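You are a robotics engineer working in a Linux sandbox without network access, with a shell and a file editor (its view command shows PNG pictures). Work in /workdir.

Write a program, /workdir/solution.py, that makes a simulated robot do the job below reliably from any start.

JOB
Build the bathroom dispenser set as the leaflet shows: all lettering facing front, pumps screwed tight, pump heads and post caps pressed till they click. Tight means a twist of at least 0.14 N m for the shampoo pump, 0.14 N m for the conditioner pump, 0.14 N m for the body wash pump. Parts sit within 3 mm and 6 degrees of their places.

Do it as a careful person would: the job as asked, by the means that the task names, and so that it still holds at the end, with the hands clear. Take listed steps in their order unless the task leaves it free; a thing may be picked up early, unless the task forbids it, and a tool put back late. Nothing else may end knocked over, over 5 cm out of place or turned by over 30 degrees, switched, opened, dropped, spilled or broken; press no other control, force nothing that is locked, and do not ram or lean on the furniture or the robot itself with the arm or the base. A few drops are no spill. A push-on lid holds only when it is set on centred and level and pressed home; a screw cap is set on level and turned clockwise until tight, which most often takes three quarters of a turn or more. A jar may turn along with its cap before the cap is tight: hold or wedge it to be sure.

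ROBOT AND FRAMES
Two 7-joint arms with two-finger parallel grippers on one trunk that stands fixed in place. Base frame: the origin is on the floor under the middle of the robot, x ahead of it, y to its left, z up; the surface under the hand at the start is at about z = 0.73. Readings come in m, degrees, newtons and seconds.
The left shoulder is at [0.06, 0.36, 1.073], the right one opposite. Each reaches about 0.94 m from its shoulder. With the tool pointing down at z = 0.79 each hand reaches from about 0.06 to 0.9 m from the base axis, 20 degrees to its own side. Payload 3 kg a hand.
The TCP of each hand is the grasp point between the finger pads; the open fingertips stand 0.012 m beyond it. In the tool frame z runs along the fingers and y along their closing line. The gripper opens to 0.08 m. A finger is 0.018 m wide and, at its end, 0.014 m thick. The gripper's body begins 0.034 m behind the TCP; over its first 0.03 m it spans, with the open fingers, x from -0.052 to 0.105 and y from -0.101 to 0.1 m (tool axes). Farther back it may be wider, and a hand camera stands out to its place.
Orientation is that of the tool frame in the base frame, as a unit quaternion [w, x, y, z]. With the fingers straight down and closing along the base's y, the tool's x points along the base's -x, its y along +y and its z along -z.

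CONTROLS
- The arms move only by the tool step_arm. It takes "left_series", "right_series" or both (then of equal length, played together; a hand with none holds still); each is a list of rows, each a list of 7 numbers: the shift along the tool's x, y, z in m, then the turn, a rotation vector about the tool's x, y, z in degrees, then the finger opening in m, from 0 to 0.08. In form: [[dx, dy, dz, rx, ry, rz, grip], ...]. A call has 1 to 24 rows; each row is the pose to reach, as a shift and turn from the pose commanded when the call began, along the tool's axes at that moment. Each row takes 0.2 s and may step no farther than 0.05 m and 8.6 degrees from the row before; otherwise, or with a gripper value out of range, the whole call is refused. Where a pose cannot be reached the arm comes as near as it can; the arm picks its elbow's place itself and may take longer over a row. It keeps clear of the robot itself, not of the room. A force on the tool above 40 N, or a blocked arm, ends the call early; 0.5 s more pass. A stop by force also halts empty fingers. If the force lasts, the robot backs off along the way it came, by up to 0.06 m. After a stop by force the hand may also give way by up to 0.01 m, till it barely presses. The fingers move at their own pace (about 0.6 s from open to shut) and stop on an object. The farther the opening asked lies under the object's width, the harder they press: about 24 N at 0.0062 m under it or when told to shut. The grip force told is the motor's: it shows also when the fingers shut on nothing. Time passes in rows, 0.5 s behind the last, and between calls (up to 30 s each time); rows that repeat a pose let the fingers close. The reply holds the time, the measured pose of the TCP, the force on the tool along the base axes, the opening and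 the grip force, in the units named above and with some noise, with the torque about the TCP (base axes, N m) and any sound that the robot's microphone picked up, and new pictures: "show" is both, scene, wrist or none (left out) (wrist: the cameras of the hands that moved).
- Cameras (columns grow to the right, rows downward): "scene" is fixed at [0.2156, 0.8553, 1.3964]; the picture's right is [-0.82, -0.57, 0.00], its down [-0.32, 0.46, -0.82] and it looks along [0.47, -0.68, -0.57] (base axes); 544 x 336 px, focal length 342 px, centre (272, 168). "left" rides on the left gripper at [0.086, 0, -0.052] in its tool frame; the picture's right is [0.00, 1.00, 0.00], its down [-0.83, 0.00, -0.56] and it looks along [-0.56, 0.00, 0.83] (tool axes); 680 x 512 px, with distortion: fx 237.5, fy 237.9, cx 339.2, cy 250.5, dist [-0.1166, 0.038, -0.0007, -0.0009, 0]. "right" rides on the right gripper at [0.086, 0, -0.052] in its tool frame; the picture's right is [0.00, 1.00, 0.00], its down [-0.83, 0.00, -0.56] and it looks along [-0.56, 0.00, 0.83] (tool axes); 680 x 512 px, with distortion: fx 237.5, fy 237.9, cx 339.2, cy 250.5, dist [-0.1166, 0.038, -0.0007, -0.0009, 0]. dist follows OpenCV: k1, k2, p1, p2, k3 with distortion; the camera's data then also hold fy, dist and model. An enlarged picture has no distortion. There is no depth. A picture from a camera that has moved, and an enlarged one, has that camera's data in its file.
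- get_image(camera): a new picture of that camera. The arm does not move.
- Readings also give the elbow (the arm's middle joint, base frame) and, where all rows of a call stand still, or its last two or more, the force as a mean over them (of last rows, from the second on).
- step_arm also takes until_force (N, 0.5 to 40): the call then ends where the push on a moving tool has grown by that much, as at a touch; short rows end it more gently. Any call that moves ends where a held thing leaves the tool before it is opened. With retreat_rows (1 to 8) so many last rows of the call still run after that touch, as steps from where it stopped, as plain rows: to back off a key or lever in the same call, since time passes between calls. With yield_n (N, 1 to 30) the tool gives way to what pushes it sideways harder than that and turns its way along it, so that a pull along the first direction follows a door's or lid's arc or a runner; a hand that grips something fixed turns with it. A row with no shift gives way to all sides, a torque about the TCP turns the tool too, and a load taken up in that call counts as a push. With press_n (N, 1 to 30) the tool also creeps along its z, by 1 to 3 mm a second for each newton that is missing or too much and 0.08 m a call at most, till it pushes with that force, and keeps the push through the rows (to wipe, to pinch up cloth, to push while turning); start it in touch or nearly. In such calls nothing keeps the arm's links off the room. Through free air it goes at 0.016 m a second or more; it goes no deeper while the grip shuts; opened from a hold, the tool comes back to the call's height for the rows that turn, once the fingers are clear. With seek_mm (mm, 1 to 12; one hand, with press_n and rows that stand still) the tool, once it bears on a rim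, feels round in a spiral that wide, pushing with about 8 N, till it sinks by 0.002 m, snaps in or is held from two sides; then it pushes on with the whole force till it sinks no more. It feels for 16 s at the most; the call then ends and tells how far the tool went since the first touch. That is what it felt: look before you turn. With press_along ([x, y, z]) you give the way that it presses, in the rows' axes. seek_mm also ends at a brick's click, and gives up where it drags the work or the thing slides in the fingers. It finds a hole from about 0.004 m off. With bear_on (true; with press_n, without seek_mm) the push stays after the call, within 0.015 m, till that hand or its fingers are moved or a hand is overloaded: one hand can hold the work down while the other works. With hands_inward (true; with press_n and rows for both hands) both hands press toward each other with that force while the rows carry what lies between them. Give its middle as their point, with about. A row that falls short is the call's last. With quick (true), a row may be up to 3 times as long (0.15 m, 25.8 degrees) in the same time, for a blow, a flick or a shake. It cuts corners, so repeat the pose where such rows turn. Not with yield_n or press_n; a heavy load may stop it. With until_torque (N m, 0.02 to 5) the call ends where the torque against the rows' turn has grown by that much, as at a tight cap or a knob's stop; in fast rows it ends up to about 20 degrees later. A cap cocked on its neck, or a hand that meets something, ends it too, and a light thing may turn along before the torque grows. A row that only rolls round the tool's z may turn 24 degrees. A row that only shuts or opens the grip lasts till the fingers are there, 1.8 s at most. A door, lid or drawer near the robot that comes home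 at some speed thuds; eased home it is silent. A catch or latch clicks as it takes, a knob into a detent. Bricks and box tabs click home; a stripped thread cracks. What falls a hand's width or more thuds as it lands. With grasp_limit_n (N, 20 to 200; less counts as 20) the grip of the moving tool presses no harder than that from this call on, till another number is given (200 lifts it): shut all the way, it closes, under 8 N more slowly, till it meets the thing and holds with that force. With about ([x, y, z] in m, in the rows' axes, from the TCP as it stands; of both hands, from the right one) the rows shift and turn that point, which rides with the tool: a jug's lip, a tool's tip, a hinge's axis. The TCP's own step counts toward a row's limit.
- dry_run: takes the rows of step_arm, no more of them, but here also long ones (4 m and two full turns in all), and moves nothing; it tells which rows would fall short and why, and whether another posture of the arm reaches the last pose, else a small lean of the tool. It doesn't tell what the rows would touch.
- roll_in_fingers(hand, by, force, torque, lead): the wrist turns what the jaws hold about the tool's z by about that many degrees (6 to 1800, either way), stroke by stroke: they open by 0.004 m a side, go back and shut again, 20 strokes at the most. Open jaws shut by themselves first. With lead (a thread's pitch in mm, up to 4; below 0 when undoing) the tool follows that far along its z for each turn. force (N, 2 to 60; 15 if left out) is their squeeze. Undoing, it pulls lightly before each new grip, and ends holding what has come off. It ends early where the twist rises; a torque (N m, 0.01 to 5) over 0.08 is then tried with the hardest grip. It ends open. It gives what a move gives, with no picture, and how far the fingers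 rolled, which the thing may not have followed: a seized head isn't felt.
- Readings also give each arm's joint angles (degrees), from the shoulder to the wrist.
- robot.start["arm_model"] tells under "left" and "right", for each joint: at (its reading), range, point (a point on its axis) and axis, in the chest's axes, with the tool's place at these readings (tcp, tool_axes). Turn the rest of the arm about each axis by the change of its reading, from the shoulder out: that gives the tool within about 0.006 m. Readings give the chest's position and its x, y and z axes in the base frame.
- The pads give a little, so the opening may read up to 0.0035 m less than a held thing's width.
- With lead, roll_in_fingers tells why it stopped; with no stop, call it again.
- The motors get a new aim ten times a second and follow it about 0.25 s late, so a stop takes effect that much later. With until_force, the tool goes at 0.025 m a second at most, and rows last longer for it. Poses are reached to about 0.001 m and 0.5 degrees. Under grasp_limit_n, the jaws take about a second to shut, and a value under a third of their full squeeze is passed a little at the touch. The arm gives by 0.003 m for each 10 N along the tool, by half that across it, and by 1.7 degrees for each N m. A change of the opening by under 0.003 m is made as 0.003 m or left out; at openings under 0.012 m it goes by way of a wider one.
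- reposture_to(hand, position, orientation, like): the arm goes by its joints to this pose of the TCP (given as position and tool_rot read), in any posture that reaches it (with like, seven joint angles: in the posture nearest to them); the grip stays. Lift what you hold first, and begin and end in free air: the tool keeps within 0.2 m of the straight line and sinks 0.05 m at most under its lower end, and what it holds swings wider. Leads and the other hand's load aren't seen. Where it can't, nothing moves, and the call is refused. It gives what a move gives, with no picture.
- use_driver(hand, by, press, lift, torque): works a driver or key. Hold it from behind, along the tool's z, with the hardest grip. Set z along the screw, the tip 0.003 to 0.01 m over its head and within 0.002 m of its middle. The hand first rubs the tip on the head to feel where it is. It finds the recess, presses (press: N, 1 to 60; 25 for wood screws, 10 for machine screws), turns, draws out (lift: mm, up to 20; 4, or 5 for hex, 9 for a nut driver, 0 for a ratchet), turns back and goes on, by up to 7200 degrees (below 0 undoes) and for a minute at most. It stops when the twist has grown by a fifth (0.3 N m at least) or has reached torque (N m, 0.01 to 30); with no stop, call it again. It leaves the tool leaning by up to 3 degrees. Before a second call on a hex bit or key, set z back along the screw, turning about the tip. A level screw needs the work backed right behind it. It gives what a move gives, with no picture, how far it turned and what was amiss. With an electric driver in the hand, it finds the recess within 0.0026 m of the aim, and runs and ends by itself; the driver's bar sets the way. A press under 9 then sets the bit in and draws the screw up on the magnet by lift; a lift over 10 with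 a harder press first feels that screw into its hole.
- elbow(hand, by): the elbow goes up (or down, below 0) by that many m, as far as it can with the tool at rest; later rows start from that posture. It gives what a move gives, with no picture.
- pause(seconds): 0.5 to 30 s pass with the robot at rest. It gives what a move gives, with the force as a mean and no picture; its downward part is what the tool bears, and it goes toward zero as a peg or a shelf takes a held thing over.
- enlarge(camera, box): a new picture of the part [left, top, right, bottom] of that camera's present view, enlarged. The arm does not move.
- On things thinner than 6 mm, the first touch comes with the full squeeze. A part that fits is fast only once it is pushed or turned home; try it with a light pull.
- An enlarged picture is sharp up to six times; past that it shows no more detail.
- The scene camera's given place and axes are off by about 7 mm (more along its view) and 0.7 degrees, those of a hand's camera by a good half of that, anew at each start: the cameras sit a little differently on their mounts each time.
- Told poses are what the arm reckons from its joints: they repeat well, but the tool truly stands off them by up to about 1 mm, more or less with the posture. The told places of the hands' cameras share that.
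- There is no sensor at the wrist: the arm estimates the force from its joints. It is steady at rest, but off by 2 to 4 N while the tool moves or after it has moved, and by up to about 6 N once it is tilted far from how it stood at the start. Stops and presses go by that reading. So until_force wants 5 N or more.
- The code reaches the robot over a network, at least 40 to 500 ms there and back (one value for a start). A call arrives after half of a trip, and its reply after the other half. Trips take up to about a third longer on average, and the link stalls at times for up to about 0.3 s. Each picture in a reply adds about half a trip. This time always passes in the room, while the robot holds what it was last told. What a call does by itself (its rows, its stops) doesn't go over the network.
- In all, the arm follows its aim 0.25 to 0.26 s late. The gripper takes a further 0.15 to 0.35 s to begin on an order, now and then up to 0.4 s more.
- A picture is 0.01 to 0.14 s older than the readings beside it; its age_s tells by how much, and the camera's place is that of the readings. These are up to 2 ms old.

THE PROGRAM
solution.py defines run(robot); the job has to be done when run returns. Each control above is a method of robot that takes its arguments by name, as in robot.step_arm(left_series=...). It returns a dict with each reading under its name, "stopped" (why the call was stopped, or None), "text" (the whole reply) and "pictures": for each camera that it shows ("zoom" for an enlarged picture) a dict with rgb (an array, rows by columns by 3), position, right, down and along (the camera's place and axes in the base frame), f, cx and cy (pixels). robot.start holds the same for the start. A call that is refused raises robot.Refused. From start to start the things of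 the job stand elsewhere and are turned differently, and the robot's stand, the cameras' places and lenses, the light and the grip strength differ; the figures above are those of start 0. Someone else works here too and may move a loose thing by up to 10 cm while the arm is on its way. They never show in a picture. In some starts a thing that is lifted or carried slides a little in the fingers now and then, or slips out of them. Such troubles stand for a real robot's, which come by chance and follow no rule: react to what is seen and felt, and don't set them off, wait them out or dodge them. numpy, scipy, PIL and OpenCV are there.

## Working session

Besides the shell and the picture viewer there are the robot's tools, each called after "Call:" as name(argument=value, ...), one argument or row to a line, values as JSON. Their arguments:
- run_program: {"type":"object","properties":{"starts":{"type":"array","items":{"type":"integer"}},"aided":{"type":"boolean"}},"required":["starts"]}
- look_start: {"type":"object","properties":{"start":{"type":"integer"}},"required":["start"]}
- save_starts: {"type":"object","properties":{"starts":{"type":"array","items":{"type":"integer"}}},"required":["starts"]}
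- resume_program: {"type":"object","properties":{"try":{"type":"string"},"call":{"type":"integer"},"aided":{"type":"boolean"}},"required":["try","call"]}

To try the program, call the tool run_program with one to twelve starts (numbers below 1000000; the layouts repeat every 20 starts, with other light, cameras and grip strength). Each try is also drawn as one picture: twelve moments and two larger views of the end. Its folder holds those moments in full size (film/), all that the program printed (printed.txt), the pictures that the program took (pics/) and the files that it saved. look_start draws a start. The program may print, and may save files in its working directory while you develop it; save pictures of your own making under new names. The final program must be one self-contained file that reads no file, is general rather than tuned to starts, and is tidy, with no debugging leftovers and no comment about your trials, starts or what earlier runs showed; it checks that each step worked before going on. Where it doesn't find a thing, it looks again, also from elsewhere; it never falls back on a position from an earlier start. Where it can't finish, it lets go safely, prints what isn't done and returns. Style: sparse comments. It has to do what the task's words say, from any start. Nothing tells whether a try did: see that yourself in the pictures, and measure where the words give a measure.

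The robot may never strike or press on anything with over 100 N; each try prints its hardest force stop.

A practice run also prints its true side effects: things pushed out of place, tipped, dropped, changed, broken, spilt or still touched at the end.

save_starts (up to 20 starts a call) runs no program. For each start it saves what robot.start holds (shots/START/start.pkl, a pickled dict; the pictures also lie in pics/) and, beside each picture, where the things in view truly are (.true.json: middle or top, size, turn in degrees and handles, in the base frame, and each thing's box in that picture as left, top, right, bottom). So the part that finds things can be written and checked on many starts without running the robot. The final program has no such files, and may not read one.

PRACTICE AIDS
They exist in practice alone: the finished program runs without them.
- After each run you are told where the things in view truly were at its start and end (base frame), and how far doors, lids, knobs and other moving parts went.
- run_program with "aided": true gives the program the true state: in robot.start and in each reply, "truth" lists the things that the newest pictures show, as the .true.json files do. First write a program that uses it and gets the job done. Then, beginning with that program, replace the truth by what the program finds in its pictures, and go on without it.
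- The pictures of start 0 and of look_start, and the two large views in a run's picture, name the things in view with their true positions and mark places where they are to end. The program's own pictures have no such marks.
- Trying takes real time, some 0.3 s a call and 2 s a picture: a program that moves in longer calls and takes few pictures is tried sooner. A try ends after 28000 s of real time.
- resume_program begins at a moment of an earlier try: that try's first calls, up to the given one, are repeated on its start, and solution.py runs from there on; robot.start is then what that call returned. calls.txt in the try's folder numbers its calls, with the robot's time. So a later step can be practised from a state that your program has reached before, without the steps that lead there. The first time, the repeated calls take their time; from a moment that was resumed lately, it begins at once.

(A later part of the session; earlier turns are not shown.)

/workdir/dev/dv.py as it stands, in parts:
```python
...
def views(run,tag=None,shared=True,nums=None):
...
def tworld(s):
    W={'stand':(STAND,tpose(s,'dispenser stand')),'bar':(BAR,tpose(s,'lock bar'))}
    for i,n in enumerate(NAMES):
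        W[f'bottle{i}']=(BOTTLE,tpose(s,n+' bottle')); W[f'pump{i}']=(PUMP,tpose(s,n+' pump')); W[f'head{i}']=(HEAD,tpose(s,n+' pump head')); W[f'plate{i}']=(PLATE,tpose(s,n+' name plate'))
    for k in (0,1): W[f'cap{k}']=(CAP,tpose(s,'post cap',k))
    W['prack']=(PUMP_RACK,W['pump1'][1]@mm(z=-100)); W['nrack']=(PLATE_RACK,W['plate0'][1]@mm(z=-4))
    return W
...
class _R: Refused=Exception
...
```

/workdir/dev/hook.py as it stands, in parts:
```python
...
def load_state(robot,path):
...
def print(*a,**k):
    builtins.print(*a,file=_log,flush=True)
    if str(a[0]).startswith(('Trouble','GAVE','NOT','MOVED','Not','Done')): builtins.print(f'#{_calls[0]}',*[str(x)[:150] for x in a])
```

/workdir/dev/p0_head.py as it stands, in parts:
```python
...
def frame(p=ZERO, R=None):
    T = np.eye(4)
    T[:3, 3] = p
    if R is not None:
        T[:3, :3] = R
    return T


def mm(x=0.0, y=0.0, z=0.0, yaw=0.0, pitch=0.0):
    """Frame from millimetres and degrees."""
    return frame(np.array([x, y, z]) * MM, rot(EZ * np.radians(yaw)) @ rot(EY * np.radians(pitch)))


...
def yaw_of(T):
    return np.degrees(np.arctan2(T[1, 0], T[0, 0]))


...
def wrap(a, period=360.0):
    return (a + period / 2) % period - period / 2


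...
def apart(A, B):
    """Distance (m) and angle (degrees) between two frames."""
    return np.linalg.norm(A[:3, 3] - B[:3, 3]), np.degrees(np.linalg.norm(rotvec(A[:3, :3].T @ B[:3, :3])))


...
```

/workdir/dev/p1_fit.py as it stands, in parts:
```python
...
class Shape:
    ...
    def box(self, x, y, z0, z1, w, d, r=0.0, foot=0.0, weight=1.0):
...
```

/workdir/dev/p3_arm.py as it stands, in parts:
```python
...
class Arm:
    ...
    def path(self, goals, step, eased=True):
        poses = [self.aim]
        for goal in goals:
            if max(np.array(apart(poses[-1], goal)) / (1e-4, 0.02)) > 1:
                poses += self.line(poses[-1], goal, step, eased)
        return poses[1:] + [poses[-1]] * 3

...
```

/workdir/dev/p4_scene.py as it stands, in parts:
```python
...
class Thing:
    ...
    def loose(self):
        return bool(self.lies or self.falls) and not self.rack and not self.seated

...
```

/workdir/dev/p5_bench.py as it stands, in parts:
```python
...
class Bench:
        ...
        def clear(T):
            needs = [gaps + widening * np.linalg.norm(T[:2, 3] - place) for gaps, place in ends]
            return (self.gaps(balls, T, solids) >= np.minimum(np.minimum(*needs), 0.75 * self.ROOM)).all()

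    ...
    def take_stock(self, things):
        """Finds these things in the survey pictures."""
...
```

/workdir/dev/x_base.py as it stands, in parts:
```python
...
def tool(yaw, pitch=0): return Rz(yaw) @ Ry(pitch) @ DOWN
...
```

```bash
cd /workdir/dev; cat p7_job.py
```

```text
# ---------------------------------------------------------------- the job

TAPS = [mm(radius * np.cos(a), radius * np.sin(a)) for radius, count in ((0.9, 5), (1.6, 9), (2.4, 15))
        for a in np.arange(count) * 4 * np.pi / count]


def fit_in_hand(part, T, view, others):
    """The pose of a held part that was at T and may have slid, tipped or rolled, and the share of its outline that shows."""
    def merit(pair):
        D = inv(T) @ pair[0]
        return pair[1] - min(0.19, 0.06 * tilt_of(D)) - min(0.13, 0.05 * abs(yaw_of(D)))

    jaws, turn = mm(*view.tool[:3, 3] / MM, closing_yaw(view.tool)), 0.02 * bool(part.outline)
    angles, guesses = range(-12, 13, 3), [(T, 2e-3)]
    rolls = angles if part.outline and view.opening < 0.03 else [0]
    for pitches, yaws, tip, keep in (([0], rolls, 2e-3, 2), (angles, [0], 0.02, 3)):
        slid = [jaws @ mm(z=z, pitch=pitch) @ inv(jaws) @ T @ mm(yaw=yaw)
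                for z in np.arange(-22, 6) for pitch in pitches for yaw in yaws]
        guesses += [(G, tip) for _, G in search(part.shape, slid, [view], 0, 1.5, others, keep)]
    fits = [fit(part.shape, G, [view], (1e-4, 7e-4, 2e-3, tip / 3, tip, turn), CLOSE, others, jaws) for G, tip in guesses]
    note('holdfits', None, None, *[f'{s:.2f}/{tilt_of(inv(T) @ G):.1f}/{yaw_of(inv(T) @ G):.1f}' for G, s in fits])
    return max(fits, key=merit)


class Job(Planner):

    # ---- taking and leaving

    def take(self, part, goal):
        """Looks at the part from close by and grips it in a way that suits goal. Returns the arm."""
        way = self.choose(part, part.pose, goal)
        if way.arm is None:
            raise Trouble(f'the {part.name} is out of reach')
        arm, grasp, part.pose = way.arm, way.grasp, way.start
        note('pick', part, part.pose, arm.side, way.cost, show(grasp.pose), round(arm.roll(part.pose @ grasp.pose)))
        part.tries[arm, grasp] += 1
        arm.opening, tool = grasp.width + OPEN_TO_TAKE, part.pose @ grasp.pose
        self.travel(arm, arm.hover(tool), then=tool)
        self.locate(arm, part)
        flat = apply(part.pose, part.shape.corners())[:, 2].max() < self.level + 6 * MM
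        tool = part.pose @ grasp.pose
        if arm.feel(tool @ frame(-0.025 * EZ), raised(tool, 3 * MM * flat)):
            raise Trouble(f'the fingers met something on the way to the {part.name}')
        if flat:
            for down in (1, 3, 5):
                if self.bears(arm, raised(tool, -down * MM), [raised(tool, (1.5 - down) * MM)]):
                    break
            arm.play([arm.pose] * 3)
            note('flat', None, None, np.round((arm.pose - tool)[:3, 3] / MM, 1), np.round(arm.force, 1))
        arm.grip(0)
        note('gripped', None, None, arm.width * 1000, arm.squeeze)
        if not -0.004 < arm.width - grasp.width < 0.002:
            raise Trouble(f'the {part.name} was not gripped')
        arm.load, arm.held = part, inv(grasp.pose) if flat else inv(arm.pose) @ part.pose
        arm.source = part.pose, part.rack, part.seated
        return arm

    def pick(self, part, goal):
        arm = self.take(part, goal)
        lift = part.depth + 10 if part.seated or self.fallen(part) else part.draw
        part.rack, part.seated = None, False
        arm.go(raised(arm.aim, lift * MM), step=0.02)
        return arm

    def let_go(self, arm):
        """Opens the fingers and draws back."""
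        part, arm.load = arm.load, None
        part.pose = arm.pose @ arm.held
        arm.grip(arm.width + OPEN_TO_LEAVE + MM)
        arm.go(arm.hover(arm.aim))

    def check_hold(self, arm):
        """Looks how the part lies in the fingers: as it did, or slid and tipped."""
        part, T = arm.load, arm.pose @ arm.held
        view, others = arm.look(apply(T, part.shape.corners(0.012))), self.solids()[1:]
        note('HOLD', part, T, view, others, arm.pose)
        found, share = fit_in_hand(part, T, view, others)
        note('sight', part, found, share, 'hold', show(inv(T) @ found))
        if share < 0.4:
            raise Trouble(f'the {part.name} does not lie in the fingers as it should')
        arm.held = inv(arm.pose) @ found

    def leaving_pose(self, arm, goal):
        """Of the poses that are the same as goal to the held part, the best one to leave it in."""
        part = arm.load
        grasp = Grasp(0, inv(arm.held), arm.width)
        cost, T = self.easiest(arm, part, goal, grasp, part.depth + 12, OPEN_TO_LEAVE, self.solids())
        if not np.isfinite(cost):
            raise Trouble(f'the {part.name} cannot be left there as it is held')
        return T

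    def set_down(self, arm, goal, slot=False):
        """Leaves the held part at goal, on the table or in a slot."""
        part = arm.load
        over = raised(goal, (max(part.draw, part.depth) + 5) * MM)
        self.travel(arm, over @ inv(arm.held), part.low, goal @ inv(arm.held))
        if part is not self.stand:
            with contextlib.suppress(Trouble):
                self.check_hold(arm)
        over, tool = over @ inv(arm.held), goal @ inv(arm.held)
        if arm.feel(raised(over, -0.003), raised(tool, 0.01 if slot else 0.004), force=8 + max(0, -arm.force[2])):
            down = not slot and arm.pose[2, 3] < tool[2, 3] + 0.012
        else:
            down = self.lower(arm, tool, 10, 3) if slot else not arm.play([tool] * 4)
        if not down:
            arm.go(over)
            raise Trouble(f'something is in the way of the {part.name}')
        self.let_go(arm)
        part.pose = goal

    def shift(self, part, goal):
        """Sets the part down elsewhere on the table."""
        arm = self.pick(part, goal)
        self.set_down(arm, self.leaving_pose(arm, goal))
        self.locate(arm, part)
        part.tries.clear()

    def set_up_stand(self):
        aside, spot = self.bottles_in_the_way()
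        for bottle in aside:
            self.find_front(bottle)
            self.shift(bottle, self.stopover(bottle, spot @ bottle.goal, (spot, self.stand.pose)))
        if spot is not self.stand.pose:
            self.shift(self.stand, spot)

    # ---- putting a part in

    def check_stand(self, arm, part):
        """Looks where the stand is, and the part that takes this one."""
        self.move_stand(self.sight(arm, self.stand, (2e-3, 2e-3, 1e-3, 0, 0, 0.01), (0, 16), 0.72, 0.5)[0])
        if part.host:
            part.host.pose = self.sight(arm, part.host, (1e-3, 1e-3, 0, 0, 0, 0), (0, 3), 0.5, 0.4)[0]

    def bears(self, arm, T, poses=()):
        """Goes by the poses to T. Returns whether something keeps the hand from getting down there."""
        if arm.play([*poses, T, T, T]):
            raise Trouble(f'the {arm.side} hand met too much force')
        note('bears', None, None, np.round((arm.pose[:3, 3] - T[:3, 3]) / MM, 1), np.round(arm.force, 1), len(poses))
        return arm.pose[2, 3] - T[2, 3] > 1.4 * MM

    def lower(self, arm, seat, height, snug):
        """Lowers the held part by light steps, and taps round for the way in where it lands on a rim."""
        for up in np.linspace(height, 0, int(np.ceil(height / 2.6)) + 1)[1:]:
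            T = raised(seat, up * MM)
            if self.bears(arm, T):
                if arm.pose[2, 3] - seat[2, 3] < snug * MM:
                    break
                T = raised(T, arm.pose[2, 3] - T[2, 3] - 2.8 * MM)
                for tap in TAPS:
                    if not self.bears(arm, tap @ T, [raised(P, 4.2 * MM) for P in (arm.aim, arm.aim, tap @ T, tap @ T)]):
                        seat = tap @ seat
                        break
                else:
                    return False
        return True

    def insert(self, arm, part):
        """Brings the held part over its place, looks and lowers it. Returns whether it went in."""
        goal = self.leaving_pose(arm, self.place_of(part))
        spin, over = inv(self.place_of(part)) @ goal, raised(goal, (part.depth - part.drop + 12) * MM) @ inv(arm.held)
        beside = [arm.within_reach(frame(self.stand.pose[:3, :3] @ (0, way * part.aside * MM, up)) @ over)
                  for up in (0.0, 0.04, 0.09) for way in (-1, 1)]
        free = [T for T in beside if part.aside and self.is_free(arm, T, 0.012)]
        self.travel(arm, min(free or [over], key=lambda T: 5 * T[2, 3] + apart(T, arm.aim)[0]), part.low)
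        self.check_hold(arm)
        self.check_stand(arm, part)
        if tilt_of(arm.pose @ arm.held) > 5:
            self.leaving_pose(arm, self.place_of(part))
        place = self.place_of(part) @ spin @ inv(arm.held)
        over = raised(place, (part.depth - part.drop + 12) * MM)
        height = (part.rim or part.depth) - part.drop + 2.5
        if free:
            self.move(arm, over, low=True)
        if arm.feel(raised(over, -0.006), raised(place, height * MM)):
            return False
        inside = self.lower(arm, raised(place, part.proud * MM), height - part.proud, max(1.8, part.snug - part.drop))
        if inside and part.drop:
            arm.play([arm.pose] * 3)
        return inside

    def withdraw(self, arm):
        """Tries the held part with a light pull and draws it out of its place unless it is fast. Returns whether it came."""
        part, start = arm.load, arm.pose
        arm.play([start] * 3)
        if arm.feel(raised(start, 0.01), step=0.002):
            arm.go(start)
            return False
        over = raised(self.place_of(part), (part.depth - part.drop + 12) * MM) @ inv(arm.held)
        arm.feel(raised(arm.aim, max(0, over[2, 3] - arm.aim[2, 3])))
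        return True

    def press(self, arm):
        """Pushes down till it clicks. Returns whether it did, or at least holds against a pull."""
        for _ in range(9):
            if 'snap' in arm.sounds or arm.force[2] > 30:
                break
            arm.play([raised(arm.aim, -3 * MM)] * 3)
            note('pressed', None, None, f'{arm.pose[2, 3] / MM:.1f}', np.round(arm.force, 1), arm.sounds)
        arm.play([arm.pose] * 4)
        return 'snap' in arm.sounds or not self.withdraw(arm)

    def free_turn(self, arm, T, way):
        """How far the hand can turn from T: clockwise for way 1, back for -1."""
        solids = self.solids(*self.pumps)
        for angle in range(8, 320, 8):
            P = T @ mm(yaw=way * angle)
            if abs(arm.roll(T) - way * angle) > 146 or self.gaps(arm.balls(), P, solids).min() < MM:
                return angle - 8
        return 312

    def regrip(self, arm, T):
        """Lets go of the collar and takes it anew at T, with the hand turned back."""
        arm.grip(arm.width + 7 * MM)
        back = raised(T, 0.016) @ mm(yaw=-self.free_turn(arm, raised(T, 0.016), -1))
        arm.go(raised(arm.aim, 0.016), back, raised(back, -0.016))
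        arm.grip(0)

    def screw(self, arm, part):
        """Turns the pump till the twist stops the hand three times running. Returns whether it did."""
        arm.play([raised(arm.pose, -2.5 * MM)] * 2)
        arm.load, part.pose = None, arm.pose @ arm.held
        home = (self.stand.pose @ part.goal)[2, 3]
        stops, turned = 0, 0.0
        for _ in range(16):
            room = self.free_turn(arm, arm.aim, 1)
            if room < (48 if turned else 16):
                self.regrip(arm, frame(part.pose[:3, 3] + 15 * MM * EZ, arm.aim[:3, :3]))
                room = self.free_turn(arm, arm.aim, 1)
            start = arm.aim
            strokes = [start @ mm(z=a * LEAD / 360, yaw=a) for a in range(8, room + 1, 8)]
            stopped = arm.play(strokes + strokes[-1:], until_torque=0.3)
            angle = arm.roll(start) - arm.roll(arm.pose)
            turned += angle
            part.pose[2, 3] = max(home, part.pose[2, 3] - angle * LEAD / 360 * MM)
            stops = 0 if not stopped else stops + 1 if angle < 45 else 1
            note('turned', None, None, turned, f'{arm.pose[2, 3] / MM:.1f}', np.round(arm.force, 1), stops)
            if stops == 3 or turned > 1500:
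                break
        arm.load, arm.held = part, inv(arm.pose) @ part.pose
        return stops == 3

    def set_upright(self, arm, plate, side, extra):
        """Pushes a plate upright, and extra mm on, with the shut fingertips; side is 1 if it leans to the rear, else -1."""
        contact, height = (mm(9, 0, 5), 28) if side > 0 else (mm(-9, 0, 12), 25)

        def tips(y, z):
            return self.stand.pose @ plate.goal @ mm(0, side * y, height + z, 90, -33) @ DOWN @ inv(contact)

        arm.grip(0)
        self.travel(arm, tips(10, 12), then=tips(10, 0))
        arm.feel(tips(10, 0), tips(2 - extra, 0), step=0.002)
        arm.go(tips(7, 0), tips(7, 12), step=0.005)
        arm.go(arm.hover(arm.aim))
        arm.opening = 0.08

    def inspect_plate(self, arm, plate):
        """How a plate leans in its slot, seen from steeply above; None if it is not there."""
        place = self.stand.pose @ plate.goal
        poses = [T for distance in (0.24, 0.28, 0.32) for T in self.viewpoints(arm, place[:3, 3], distance, 15)
                 if apply(inv(place), arm.eye(T))[1] < -0.01]
        if poses:
            self.travel(arm, min(poses, key=lambda T: T[2, 3] + apart(T, arm.aim)[1] / 3000))
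        self.check_stand(arm, plate)
        place = self.stand.pose @ plate.goal
        top = overhang(arm.look(apply(place, PLATE.corners(0.005))), place)
        note('overhang', plate, None, top, np.round(apply(inv(place), arm.eye(arm.pose)) / MM), true_of(plate, place))
        return None if top is None else frame(0.0036 * EZ, rot(-EX * np.arctan2(top, 24.4))) @ mm(z=-3.6)

    def inspect(self, arm, part):
        """How the part sits against its place, seen from here or else from other sides; None if it is not there."""
        if part in self.plates:
            return self.inspect_plate(arm, part)
        place, been = self.stand.pose @ part.goal, [arm.aim]
        spread = (2e-3, 2e-3, 2e-3, 0, 0, 0.05 * bool(part.outline))
        while True:
            view, others = arm.look(apply(place, part.shape.corners(0.005))), self.solids(part)[1:]
            fits = [fit(part.shape, raised(place, z * MM), [view], spread, CLOSE, others) for z in (0, 4, 8)]
            T, share = max(fits, key=lambda pair: pair[1] - 20 * (pair[0][2, 3] - place[2, 3]))
            note('sight', part, T, share, 'placed', show(inv(place) @ T), *[f'{s:.2f}' for G, s in fits])
            if share > 0.45:
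                return inv(place) @ T
            poses = [P for P in self.viewpoints(arm, apply(place, part.shape.bounds[0]), 0.2, 0)
                     if all(apart(P, B)[1] > 25 for B in been)]
            if len(been) == 3 or not poses:
                return None
            been.append(min(poses, key=lambda P: arm.eye(P) @ place[:3, 1]))
            self.travel(arm, been[-1])

    def confirm(self, arm, part):
        """Looks whether the part sits in its place, and sets a leaning plate upright."""
        D = self.inspect(arm, part)
        for extra in (0.5, 1.5, 0.0, 2.5):
            if part in self.plates and D is not None and tilt_of(D) > 4.5:
                self.set_upright(arm, part, np.sign(D[1, 2]), extra)
                D = self.inspect(arm, part)
        part.seated = D is not None
        part.pose = self.stand.pose @ part.goal @ D if part.seated else None
        part.done = part.seated and np.linalg.norm(D[:3, 3]) < 3 * MM and apart(D, frame())[1] < 6
        if not part.done:
            raise Trouble(f'the {part.name} does not sit in its place')

    def fetch(self, part):
        """Picks the part up to suit its place, by way of the table if one grasp will not do. Returns the arm."""
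        if part.falls and part.tries and part.loose():
            if part.pose is not None:
                self.examine(part, apply(part.pose, part.grasps[0].pose[:3, 3] * EZ))
            if part.pose is None and part.dropped is not None:
                self.examine(part, np.append(part.dropped, self.level + 0.025))
        if part.pose is None:
            raise Trouble(f'the {part.name} was not found')
        for other in self.in_the_way(part):
            self.shift(other, self.stopover(other, self.place_of(other), [part.pose]))
        for _ in range(7):
            if part in self.plates or not self.fallen(part):
                self.find_front(part)
            stop = self.righting(part) if self.fallen(part) else None
            if stop is None:
                break
            self.shift(part, stop)
        else:
            raise Trouble(f'the {part.name} could not be stood up')
        goal = self.place_of(part)
        cost = self.choose(part, part.pose, goal).cost
        if part.lies and not part.seated and cost > 2:
            detour, T = self.best_stop(part, self.spots_between(part, goal, 0.06), lambda _: [goal])
            if detour < cost:
                self.shift(part, T)
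        return self.pick(part, goal)

    def fasten(self, arm, part):
        return self.screw(arm, part) if isinstance(part, Pump) else not part.proud or self.press(arm)

    def install(self, part):
        arm = self.take(part, part.pose) if part.seated and part.proud else self.fetch(part)
        for _ in range(3):
            arm.sounds = ''
            part.seated = part.seated or self.insert(arm, part) or not self.withdraw(arm)
            if part.seated and part in self.pumps and tilt_of(arm.pose) < 170:
                self.let_go(arm)
                arm = self.take(part, part.pose)
            if part.seated and self.fasten(arm, part):
                break
            part.seated = part.seated and not self.withdraw(arm)
        else:
            raise Trouble(f'the {part.name} did not go in')
        self.let_go(arm)
        self.confirm(arm, part)
        if part is self.plates[1]:
            for plate in self.plates[::2]:
                self.confirm(arm, plate)

    # ---- after trouble

    def over(self, arm, T):
        """Whether what the hand holds, or has just held, is right above T."""
        return np.linalg.norm((arm.pose @ arm.held - T)[:2, 3]) < 0.008

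    def trace(self, arm):
        """Looks whether a part that slipped out has dropped into its place, or back to where it came from."""
        part, arm.lost, places = arm.lost, None, [arm.source]
        part.dropped = (arm.pose @ arm.held)[:2, 3]
        if part is not self.stand:
            places.append((raised(self.place_of(part), (part.proud - part.drop) * MM), None, True))
        places = [place for place in places if self.over(arm, place[0])]
        arm.grip(0.06)
        for part.pose, part.rack, part.seated in places:
            with contextlib.suppress(Trouble):
                return self.locate(arm, part)
        part.pose, part.rack, part.seated = None, None, False

    def get_clear(self, arm):
        """Parks the hand, and by the arm's joints where a straight way fails."""
        try:
            self.park(arm)
        except Trouble:
            with contextlib.suppress(Trouble):
                if arm.feel(self.clearing(arm, arm.aim), step=0.012, force=15):
                    return
            arm.reposture(arm.home)

    def put_back(self, arm):
        part, (pose, rack, seated) = arm.load, arm.source
        if rack is self.plate_rack:
            off_slot = apply(inv(rack.pose), pose[:3, 3])[1]
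            pose = frame(-off_slot * (abs(off_slot) > 2.5 * MM) * rack.pose[:3, 1]) @ pose
        if not part.low:
            self.get_clear(arm)
        self.set_down(arm, pose, bool(rack or seated))
        part.rack, part.seated = rack, seated

    def back_off(self, arm):
        """Frees the hand and parks it. A part that is in its place stays there; any other goes back."""
        part = arm.load
        if part in self.parts and not part.seated and self.over(arm, self.place_of(part)):
            part.seated = not self.withdraw(arm)
        if part and part.seated:
            self.let_go(arm)
        elif part:
            self.put_back(arm)
        elif not arm.parked():
            if arm.lost:
                self.trace(arm)
            elif arm.squeeze > 4:
                arm.grip(arm.width + OPEN_TO_LEAVE)
            with contextlib.suppress(Trouble):
                arm.feel(arm.hover(arm.aim), step=0.012, force=15)
        self.get_clear(arm)

    def abandon(self, arm):
        """Lowers what the hand still holds onto the freest part of the table."""
        part = arm.load
        spots = [mm(x, arm.sign * y, self.level / MM) for x in range(440, 701, 40) for y in range(0, 401, 40)]
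        spot = spots[self.free_spots(part, spots, 0.03).argmax()]
        self.travel(arm, frame(spot[:3, 3] + 0.15 * EZ, arm.aim[:3, :3]))
        arm.feel(raised(arm.aim, -0.14), force=8 + max(0, -arm.force[2]))
        self.let_go(arm)

    # ---- the whole

    def persist(self, step, *args):
        """Takes the step; after any trouble backs off, looks round and tries anew."""
        for left in range(8, -1, -1):
            try:
                if self.stale:
                    for arm in sorted(self.arms, key=Arm.parked) if self.surveys else ():
                        self.back_off(arm)
                    self.look_round()
                return step(*args)
            except (Trouble, self.robot.Refused) as trouble:
                print(f'Trouble: {trouble}.')
                self.stale = True
                if not left:
                    raise

    def build(self):
        self.persist(self.set_up_stand)
        self.assemble()

    def assemble(self):
        for _ in range(2):
            for part in self.parts:
                if not part.done:
                    self.persist(self.install, part)

    def finish(self):
        """Leaves the hands empty and clear."""
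        for arm in sorted(self.arms, key=Arm.parked) * 2:
            with contextlib.suppress(Trouble, self.robot.Refused):
                self.back_off(arm)
            with contextlib.suppress(Trouble, self.robot.Refused):
                if arm.load:
                    self.abandon(arm)
```

```bash
cd /workdir/dev; sed -n 18,85p p5_bench.py; cat t78.py; cat t41.py; cat t42.py; cat x19.py; cat dv.py
```

```text
        self.bar = Bar('lock bar', LIGHT, mm(0, POCKET_Y, POST_TOP))
        self.caps = [Cap(f'{n} post cap', DARK, mm(x, POCKET_Y, CAP_SEAT))
                     for n, x in (('left', -POST_X), ('right', POST_X))]
        self.pump_rack, self.plate_rack = PumpRack('pump rack', WOOD), PlateRack('plate rack', WOOD)
        self.pumps = [Pump(f'{n} pump', c, mm(x, POCKET_Y, PUMP_SEAT), host, self.pump_rack)
                      for n, c, x, host in zip(names, (GOLD, DARK, SILVER), xs, self.bottles)]
        self.heads = [Head(f'{n} pump head', c, mm(x, POCKET_Y, HEAD_SEAT), host)
                      for n, c, x, host in zip(names, (GOLD, DARK, SILVER), xs, self.pumps)]
        self.plates = [kind(f'{n} name plate', c, mm(x, SLOT_Y, SEAT), None, self.plate_rack)
                       for kind, n, c, x in zip((Plate, MiddlePlate, Plate), names, (BROWN, GREEN, LIGHT), xs)]
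        self.bar_rest = BarRest('rest', WOOD)
        self.parts = [*self.bottles, self.bar, *self.caps, *self.pumps, *self.heads, *self.plates[::2], self.plates[1]]
        self.things = [self.pump_rack, self.stand, *self.bottles, self.plate_rack, self.bar, *self.heads, *self.caps,
                       *self.pumps, *self.plates, self.bar_rest]
        self.table = self.table_size = self.leaflet = None
        self.fixtures, self.views, self.surveys, self.stale = [], [], 0, True

    # ---- room

    def standing(self, *but):
        held = [arm.load for arm in self.arms]
        return [t for t in self.things if t.pose is not None and t not in (*but, *held)]

    def solids(self, *but):
        return self.fixtures + [t.solid() for t in self.standing(*but)]

    def fallen(self, part):
        if not (part.rests and part.loose()) or part.pose is None:
            return False
        return tilt_of(part.pose) > 5 or part.pose[2, 3] > self.level + 4 * MM

    def gaps(self, balls, T, solids, most=ROOM):
        return np.array([shape.gap(balls, inv(O) @ T, most) for shape, O in solids])

    def is_free(self, arm, T, gap):
        return arm.slack(T) > 0 and self.gaps(arm.balls(), T, self.solids()).min() > gap

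    def on_table(self, P, margin):
        return (np.abs(apply(inv(self.table), P))[..., :2] < self.table_size * MM / 2 - margin).all()

    def move_stand(self, T):
        """Notes a new pose of the stand and of what is on it."""
        for part in self.parts:
            if part.seated:
                part.pose = T @ inv(self.stand.pose) @ part.pose
        self.stand.pose = T

    def ceiling(self):
        """A height over all loose things, wherever they may have been moved."""
        tops = [apply(T, shape.corners())[:, 2].max() for shape, T in self.solids()[len(self.fixtures):]]
        return max([self.level + 0.14] + tops) + 0.012

    def route(self, arm, start, goal, balls, solids, floor, care=0.7):
        """The lowest way from start to goal that keeps clear and crosses above floor, as poses to pass, or None.
        The last three are its way down from that height. Near the ends it keeps the share care of their clearance."""
        ends = [(care * self.gaps(balls, T, solids, 0.03) - 1.5 * MM, T[:2, 3]) for T in (start, goal)]
        widening = 0.2 * care * (np.arange(len(solids)) > 0)

        def clear(T):
            needs = [gaps + widening * np.linalg.norm(T[:2, 3] - place) for gaps, place in ends]
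            return (self.gaps(balls, T, solids) >= np.minimum(np.minimum(*needs), 0.75 * self.ROOM)).all()

        def above_floor(T):
            return raised(T, max(0, floor - apply(T, balls[:, :3])[:, 2].min()))

        for lift, out in itertools.product(np.arange(0, 0.3, 0.02), (0, 0.08)):
            a, d = start @ frame(-EZ * out), goal @ frame(-EZ * out)
            b, c = (raised(T, max(above_floor(a)[2, 3], above_floor(d)[2, 3]) + lift - T[2, 3]) for T in (a, d))
# detection of dropped parts in the 044 surveys
from dv import *
import dv
def tcheck(part,T,TR):
    name='post cap' if 'cap' in part.name else part.name
    c=[t for t in TR.values() if t['name']==name]
    if T is None: return 'NONE '+str([(t['centre'],t['tilt']) for t in c])
    m=apply(T,np.array([0,-.0119,.0102]) if name.endswith('head') else part.shape.bounds[0]); t=min(c,key=lambda t:np.linalg.norm(m-t['centre']))
    return f"err {np.round((m-t['centre'])*1000,1)} tilt {tilt_of(T):.0f}/{t['tilt']} true {t['centre']} y{t['yaw']}"
dv.note=lambda w,th=None,T=None,*m: print('     ',w,th.name,show(T),*[round(float(x),2) for x in m]) if os.environ.get('V') and T is not None else None
for run,bar,call in [r for r in (('044_start25',159,302),('044_start33',173,324),('044_start38',173,329)) if r[0][-2:] in sys.argv[1]]:
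    J=state(run,call); TR=pickle.load(open(f'/workdir/runs/{run}/truth.pkl','rb'))
    J.views=views(f'/workdir/runs/{run}','after')
    for v in J.views: v.lens.table=v.d['table']
    L=[p for p in J.parts if not p.seated and (len(sys.argv)<3 or sys.argv[2] in p.name)]
    for p in L:
        if p.pose is None or not p.rack: p.tries[0]=1; p.rack=None; p.pose=None; c=[t for t in TR.values() if t['name']==p.name]; p.dropped=np.array(c[0]['centre'][:2])+.03 if c else None
    print(run,len(J.views),show(J.stand.pose)); t0=time.time()
    J.take_stock([t for t in J.things if t in L and t.loose()])
    for p in L: print('  ',p.name,tcheck(p,p.pose,TR))
    print(round(time.time()-t0))
from dv import *
np.set_printoptions(precision=2,suppress=True,linewidth=200)
disc=np.array([(x,y,0) for x in range(-7,8,2) for y in range(-7,8,2) if x*x+y*y<50])*MM
for lab,s,vs in surveys():
    W=tworld(s); out=[]
    for k in('head0','head1','head2','cap0'):
        P=apply(W[k][1],disc*(1 if k[0]=='h' else .6)+EZ*(.02 if k[0]=='h' else .016))
        ts=[np.median(tints(v,P),0) for v in vs if v.shows(P).all()]
        ts=np.array(ts); out.append(f"{k[0]+k[-1]} n{len(ts)} "+' '.join(f'{a:.2f}:{b:.2f}' for a,b in zip(ts.min(0),ts.max(0))))
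    print(lab,' | '.join(out))
from dv import *
import dv
np.set_printoptions(precision=2,suppress=True,linewidth=200)
C=[]
def note(w,th,T,*a): C.append((T,*a))
dv.note=note
for lab,s,vs in surveys():
    if sys.argv[1:] and not lab.startswith(tuple(sys.argv[1:])): continue
    t0=time.time()
    plan=Plan(vs,.7302); W=tworld(s)
    tb,size=plan.find_table(); plan.open=plan.inside(tb,*(size-6))
    lf=plan.find_leaflet()
    plan.open&=~plan.inside(lf@mm(0,150),432,308); plan.explain(LEAFLET,lf@LEAFLET_LEAN)
    things=[PumpRack('prack',WOOD),Stand('stand',DARK),*[Bottle(f'bottle{i}',c) for i,c in enumerate((BROWN,GREEN,LIGHT))],
      PlateRack('nrack',WOOD),Bar('bar',LIGHT),*[Head(f'head{i}',c) for i,c in enumerate((GOLD,DARK,SILVER))],*[Cap(f'cap{i}',DARK) for i in(0,1)]]
    out=[]
    for th in things:
        C.clear(); th.pose=plan.find(th)
        if th.pose is None: out.append(th.name+' NONE'+str([(round(a,2),round(b,2)) for _,a,b in C])); continue
        if th.name.endswith('rack'):
            for P,t in plan.find_in(th): plan.explain(PUMP if th.name[0]=='p' else PLATE,P)
        plan.explain(*th.solid())
        Ts=[W[k][1] for k in W if k==th.name or k[:3]==th.name[:3] in('cap',)]
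        T=min(Ts,key=lambda T:apart(T,th.pose)[0]); d=apart(T,th.pose)[0]*1000; a=wrap(yaw_of(th.pose)-yaw_of(T),th.outline or 1e-6)
        good=[(a_+b_,a_,b_) for P,a_,b_ in C if min(apart(P,Q)[0] for Q in Ts)<.006]; bad=[a_+b_ for P,a_,b_ in C if min(apart(P,Q)[0] for Q in Ts)>=.02]
        g=max(good,default=(0,0,0))
        out.append(f'{th.name[:1]+th.name[-1:]} {g[1]*100:.0f}+{g[2]*100:.0f}'+(f'/{max(bad)*100:.0f}' if bad else '')+(f' BAD {d:.1f} {a:.1f}' if d>3 or abs(a)>4 else ''))
    print(lab,', '.join(out),round(time.time()-t0,1),flush=True)
def drop(J,part,rng):
    goal=J.place_of(part)
    J.find_front(part)
    arm=J.pick(part,J.place_of(part))
    J.come_out(arm)
    over=raised(J.leaving_pose(arm,J.place_of(part)),(part.depth-part.drop+12)*MM)@inv(arm.held)
    floor,step=(0.0,0.025) if part.low else (J.ceiling(),0.045)
    vias=next(filter(None,(J.route(arm,arm.aim,over,arm.balls(),J.solids(),floor,c) for c in (.7,.35,.1))))
    poses=arm.path(vias,step); k=int(rng.uniform(.1,.9)*(len(poses)-3))
    first=max(0,k-12)
    if first: arm.play(poses[:first])
    chunk=poses[first:k+6]; rows=arm.rows(chunk)
    for r in rows[k-first:]: r[6]=min(.08,arm.opening+arm.width+.008)
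    print('DROP',part.name,k,len(poses),show(poses[min(k+2,len(poses)-1)]@arm.held))
    arm.note(J.robot.step_arm(**{arm.side+'_series':rows})); arm.opening=rows[-1][6]; arm.resync(); arm.load=None; part.pose=None
    arm.go(arm.hover(arm.aim))
def run(robot):
    robot=Spy(robot)
    J=robot.job=Job(robot)
    rng=np.random.default_rng(int(robot.start['left_position'][0]*1e4))
    J.persist(J.set_up_stand)
    for p in J.parts[:4]: J.persist(J.install,p)
    save_state(J,'bar on')
    for p in J.parts[-3:]+J.heads+J.caps+J.pumps:
        try: drop(J,p,rng)
        except (Trouble,robot.Refused,StopIteration) as t:
            print('Trouble',t)
            for a in J.arms:
                if a.load: a.load.pose=None; a.load=None; a.grip(.07)
                J.get_clear(a)
    for a in J.arms: J.park(a)
    save_state(J,'dropped')
    TAG[0]='after'; J.survey(); J.find_stand()
    pickle.dump(TRUTH,open('truth.pkl','wb'))
    save_state(J,'surveyed')
    print(robot.seen[0])
    for t in TRUTH.values(): print(t['name'],t['centre'],t['yaw'],t['tilt'])
import pickle,glob,os,sys,json,time
for f in sorted(glob.glob('/workdir/dev/p[0-9]*_*.py')): exec(compile(open(f).read(),f,'exec'))
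from PIL import Image
def rundir(n): return n if isinstance(n,str) else glob.glob(f'/workdir/runs/{n:03d}_*')[0]
def views(run,tag=None,shared=True,nums=None):
    run=rundir(run); out=[]; lenses={}
    pngs=sorted(glob.glob(run+'/pics/*_zoom.png'),key=lambda f:int(os.path.basename(f).split('_')[0]))
    fs=sorted(glob.glob(run+'/v[0-9]*.pkl'),key=lambda f:int(os.path.basename(f)[1:-4]))
    pngs=pngs[len(pngs)-len(fs):]
    for k,(f,png) in enumerate(zip(fs,pngs)):
        if nums and k+1 not in nums: continue
        d=pickle.load(open(f,'rb'))
        if tag and not any(d['tag'].startswith(t) for t in ([tag] if isinstance(tag,str) else tag)): continue
        L=lenses.setdefault(d['side'],Lens(d['mount'])) if shared else Lens(d['mount'])
        L.error=d['error']
        v=View(dict(d['pic'],rgb=np.array(Image.open(png).convert('RGB'))),L,d['tcp'],d['opening']); v.d=d; v.tag=d['tag']; v.side=d['side']; v.num=k+1
        out.append(v)
    return out
def truth(start):
    T={}
    for c in ['scene','left','right']:
        for t in json.load(open(f'/workdir/shots/{start%20}/pics/000_{c}.true.json'))['things']:
            T[(t['name'],tuple(t['centre']))]=t
    return list(T.values())
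def draw(view,items=(),scale=1,others=()):
    im=cv2.resize(view.rgb,None,fx=scale,fy=scale,interpolation=cv2.INTER_CUBIC if scale>1 else cv2.INTER_AREA)
    im=(255*(im/255.)**0.8).astype(np.uint8)
    for shape,T in items:
        Q,uv,n,w=view.edges(shape,T,others)
        for p in uv: cv2.circle(im,tuple(np.round(((p+.5)*scale-.5)*16).astype(int)),11,(255,0,0),-1,cv2.LINE_AA,4)
    return im
def sheet(name,ims,cols=2,rot=True,labels=None):
    h=max(i.shape[0] for i in ims);w=max(i.shape[1] for i in ims)
    M=np.zeros((-(-len(ims)//cols)*h,cols*w,3),np.uint8)
    for k,i in enumerate(ims):
        M[k//cols*h:k//cols*h+i.shape[0],k%cols*w:k%cols*w+i.shape[1]]=i[::-1,::-1] if rot else i
        if labels: cv2.putText(M,str(labels[k]),(k%cols*w+3,k//cols*h+14),0,.45,(255,255,0),1,cv2.LINE_AA)
    Image.fromarray(M).save(f'/workdir/pics/{name}.png')
def show(T): return f"({T[0,3]*1000:.2f} {T[1,3]*1000:.2f} {T[2,3]*1000:.2f} yaw {yaw_of(T):.2f} tilt {tilt_of(T):.2f})"
def dims(make,par,sets,names=None,iters=6,reach=0.8,verbose=True,free=(1,1,0,0,0,1)):
    from scipy.spatial import cKDTree
    par=dict(par); names=names or list(par)
    for it in range(iters):
        sh=make(**par); rows=[];Js=[];Ws=[]
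        shs={k:make(**{**par,k:par[k]+1e-3}) for k in names}
        for S in sets:
            S[0],q=fit(sh,S[0],S[1],free,(reach,reach)); T=S[0]
            for v in S[1]:
                Q,uv,n,w=v.edges(sh,T)
                if not len(Q): continue
                px=max(1.5,reach*MM*v.scale(T[:3,3])); off,tr=find_edges(v,uv,n,px); J=[]
                for k in names:
                    Q2,uv2,_,_=v.edges(shs[k],T)
                    d,i=cKDTree(Q2).query(Q); uv2=np.where(d[:,None]<1e-5,uv2[i],uv)
                    J.append(((uv2-uv)*n).sum(1)/1e-3)
                Js.append(np.array(J).T);rows.append(off);Ws.append(np.c_[w*tr,np.full(len(w),px*.4)])
        J=np.vstack(Js);e=np.concatenate(rows);W0=np.vstack(Ws);d=np.zeros(len(names))
        for _ in range(8):
            W=W0[:,0]/(1+((e-J@d)/W0[:,1])**2)**2
            d=np.linalg.solve(J.T@(J*W[:,None])+0.3*np.eye(len(d)),J.T@(W*e))
        for k,x in zip(names,d): par[k]+=x
    if verbose: print({k:round(float(v),2) for k,v in par.items()},'rms',np.sqrt((W*(e-J@d)**2).sum()/W.sum()).round(3))
    return par
def tpose(start,name,k=0):
    t=[t for t in truth(start) if t['name']==name][k]; c=np.array(t['centre'])*1000; z=t['foot_top_z'][0]*1000
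    T=mm(c[0],c[1],z,t['yaw'])
    if name.endswith('head'): T=T@mm(0,12,0)
    if name.endswith('pump'): T=T@mm(0,0,84)
    return T
def calib(V,side,T0,use=('stand','survey','far'),fingers=True,verbose=True):
    vs=[v for v in V if v.side==side]; lens=vs[0].lens; lens.error=np.zeros(6)
    S=[]
    fv=[v for v in vs if v.tag=='fingers'][0]
    if fingers:
        if fv.opening is not None: fv.gap=fv.opening; fv.opening=None
        S.append(Sight(finger_edges(fv.gap),fv.tool,[fv],np.zeros(6)))
    st=Sight(STAND,T0,[v for v in vs if v.tag in use],(1,1,.003,0,0,1))
    refine(S+[st],(7,6,5,4,3,2.5,2,1.5,1.2,.8,.6,.6),lens)
    if verbose: print(side,np.round(lens.error*1000,2),show(st.pose),[round(s.share,2) for s in S+[st]])
    return st.pose
def defaults(f):
    import inspect
    return {k:v.default for k,v in inspect.signature(f).parameters.items()}
NAMES=('shampoo','conditioner','body wash')
def tworld(s):
    W={'stand':(STAND,tpose(s,'dispenser stand')),'bar':(BAR,tpose(s,'lock bar'))}
    for i,n in enumerate(NAMES):
        W[f'bottle{i}']=(BOTTLE,tpose(s,n+' bottle')); W[f'pump{i}']=(PUMP,tpose(s,n+' pump')); W[f'head{i}']=(HEAD,tpose(s,n+' pump head')); W[f'plate{i}']=(PLATE,tpose(s,n+' name plate'))
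    for k in (0,1): W[f'cap{k}']=(CAP,tpose(s,'post cap',k))
    W['prack']=(PUMP_RACK,W['pump1'][1]@mm(z=-100)); W['nrack']=(PLATE_RACK,W['plate0'][1]@mm(z=-4))
    return W
def survey_runs():
    CAL=pickle.load(open('/workdir/dev/CAL.pkl','rb'))
    for run in sorted(glob.glob('/workdir/runs/01[01]_*')):
        s=int(run.split('start')[1]); V=views(run)
        for v in V: v.lens.error=CAL[s,v.side]['error']
        yield s,V
_calls=[0]
def note(*a): pass
_src=open('/workdir/dev/hook.py').read(); exec(_src[_src.index('def load_state'):_src.index('_install=Job')])
class _R: Refused=Exception
def state(run,call): return load_state(_R(),glob.glob(f'/workdir/runs/{run}*/state_{call}.pkl')[0])
def surveys():
    """(label, start, views) for every survey on record; only those before anything was moved."""
    for s,V in survey_runs():
        vs=[v for v in V if v.tag in('survey','far')]
        for side in('left','right'):
            q=[v for v in vs if v.side==side]; q[0].lens.table=table_tint(q,.73)
        yield f'old{s}',s,vs
    for run in sorted(glob.glob('/workdir/runs/*')):
        n=int(os.path.basename(run)[:3]); s=int(run.split('start')[1])
        if n<24 or not os.path.exists(run+'/v016.pkl') or pickle.load(open(run+'/v001.pkl','rb'))['call']>10: continue
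        every=run.endswith('024_start2')
        V=views(run,nums=None if every else range(1,18))
        for v in V: v.lens.table=v.d['table'] if v.num>9 else v.lens.table
        if not every: 
            d={side:[v for v in V if v.side==side][-1].d for side in('left','right')}
        yield f'{n}_{s}',s,V[:4]+V[5:9]
        if every:
            for k in range(16,56,8): yield f'{n}_{s}_{k}',s,V[k:k+8]
```

```bash
cd /workdir/dev; ls ../runs | tr '\n' ' '; cat > t80.py <<'E'
# regression of the first survey
from dv import *
import dv
C=[]
dv.note=lambda w,th=None,T=None,*m: C.append((th,T,*m)) if w=='cand' else None
for run in sorted(glob.glob('/workdir/runs/*')):
    n=int(os.path.basename(run)[:3]); s=int(run.split('start')[1])
    if n<int(sys.argv[1]) or n>int(sys.argv[2]) or not os.path.exists(run+'/v017.pkl') or pickle.load(open(run+'/v001.pkl','rb'))['call']>10: continue
    sts=sorted(glob.glob(run+'/state_*.pkl'),key=lambda f:int(f.split('_')[-1][:-4]))
    if not sts: continue
    t0=time.time()
    J=load_state(dv._R(),sts[0]); L={a.side:a.lens for a in J.arms}
    V=views(run,nums=range(1,13)); box=V[0].rgb.shape,V[0].f
    V=[v for v in V if abs(v.f-box[1])<1 and v.tool[2,3]>1.05]
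    for v in V: v.lens=L[v.side]
    J.views=V; J.table=J.leaflet=None
    for t in J.things: t.pose=None; t.seated=t.done=False; t.fronts=[frame()]
    for p in J.pumps: p.rack=J.pump_rack
    for p in J.plates: p.rack=J.plate_rack
    C.clear(); J.take_stock([J.pump_rack,J.stand]); J.pump_rack.pose=None
    J.take_stock([t for t in J.things if t.loose() and t is not J.stand])
    W=tworld(s); out=[]
    keys={J.pump_rack:['prack'],J.stand:['stand'],J.plate_rack:['nrack'],J.bar:['bar'],**{c:['cap0','cap1'] for c in J.caps}}
    for k,l in (('bottle',J.bottles),('head',J.heads),('pump',J.pumps),('plate',J.plates)):
        for i,t in enumerate(l): keys[t]=[f'{k}{i}']
    for th,ks in keys.items():
        Ts=[W[k][1] for k in ks]
        if th is J.plate_rack: Ts=[W[f'plate{i}'][1]@mm(z=-4) for i in range(3)]
        if th is J.pump_rack: Ts=[W[f'pump{i}'][1]@mm(z=-100) for i in range(3)]
        if th.pose is None: out.append(ks[0]+' NONE'); continue
        T=min(Ts,key=lambda T:apart(T,th.pose)[0]); d=apart(T,th.pose)[0]*1000; a=wrap(yaw_of(th.pose)-yaw_of(T),(180 if th is J.stand else th.outline) or 1e-6)
        cs=[c for c in C if c[0] is th and c[1] is not None]
        good=[c[2]+c[3]-c[4] for c in cs if min(apart(c[1],Q)[0] for Q in Ts)<.006]; bad=[c[2]+c[3]-c[4] for c in cs if min(apart(c[1],Q)[0] for Q in Ts)>=.02]
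        if d>3 or abs(a)>4: out.append(f'{ks[0]} BAD {d:.1f} {a:.1f}')
        elif cs and (max(good)<1.35 or max(good)-max(bad,default=0)<.25): out.append(f'{ks[0]} {max(good):.2f}/{max(bad,default=0):.2f}')
    print(os.path.basename(run),len(V),', '.join(out),round(time.time()-t0,1),flush=True)
E
(timeout 560 python3 t80.py 39 42 > /tmp/a.txt 2>&1 &) ; timeout 560 python3 t80.py 43 47; cat /tmp/a.txt
```

```text
002_start0 003_start0 004_start0 005_start0 006_start0 007_start0 008_start0 009_start0 010_start10 010_start16 011_start0 011_start1 011_start14 011_start15 011_start18 011_start3 011_start6 011_start8 011_start9 012_start15 013_start0 014_start19 015_start19 016_start19 017_start19 018_start19 019_start19 020_start19 021_start19 022_start19 023_start19 024_start0 024_start1 024_start2 024_start3 025_start0 025_start1 025_start2 025_start3 026_start0 027_start1 027_start10 027_start11 027_start12 027_start13 027_start16 027_start4 027_start5 027_start6 027_start7 027_start8 027_start9 028_start9 029_start9 030_start0 031_start0 032_start1 032_start10 032_start12 032_start13 032_start14 032_start16 032_start17 032_start2 032_start3 032_start5 032_start6 032_start9 033_start2 034_start10 035_start17 036_start16 037_start16 038_start16 039_start16 040_start16 041_start16 042_start20 042_start24 042_start25 042_start27 042_start28 042_start29 042_start31 042_start35 043_start24 044_start22 044_start25 044_start28 044_start33 044_start38 044_start39 045_start118 046_start44 046_start46 046_start50 046_start55 046_start56 046_start57 046_start59 047_start24 044_start22 10 head2 BAD 2.4 -7.3 23.8
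044_start25 10  22.3
044_start28 10 head2 BAD 4.5 7.5 22.3
044_start33 10  22.0
044_start38 10 head2 BAD 2.0 -7.7 22.6
044_start39 10 cap0 1.34/0.00, cap0 1.31/0.00 24.8
046_start44 10  23.8
046_start46 10 nrack BAD 4.6 -0.0, plate0 BAD 4.6 -0.0, plate1 BAD 4.0 -0.0, plate2 BAD 4.2 -0.0 25.0
046_start50 10  21.1
046_start55 10 head2 BAD 2.6 -5.2 20.1
046_start56 10 head0 BAD 1.3 -5.3 20.7
046_start57 10 cap0 1.35/0.00, head2 BAD 3.3 -1.0 21.1
046_start59 10 head2 BAD 1.9 -4.1 18.8
042_start20 10 cap0 1.35/0.00, cap0 1.35/0.00, head2 1.33/0.00 24.1
042_start24 10  23.3
042_start25 10  21.6
042_start27 10  21.2
042_start28 10 head2 BAD 4.9 12.6 22.9
042_start29 10 head2 1.33/0.71 26.5
042_start31 10 head0 BAD 2.6 4.1, head2 1.28/0.64 27.1
042_start35 10  26.1
```

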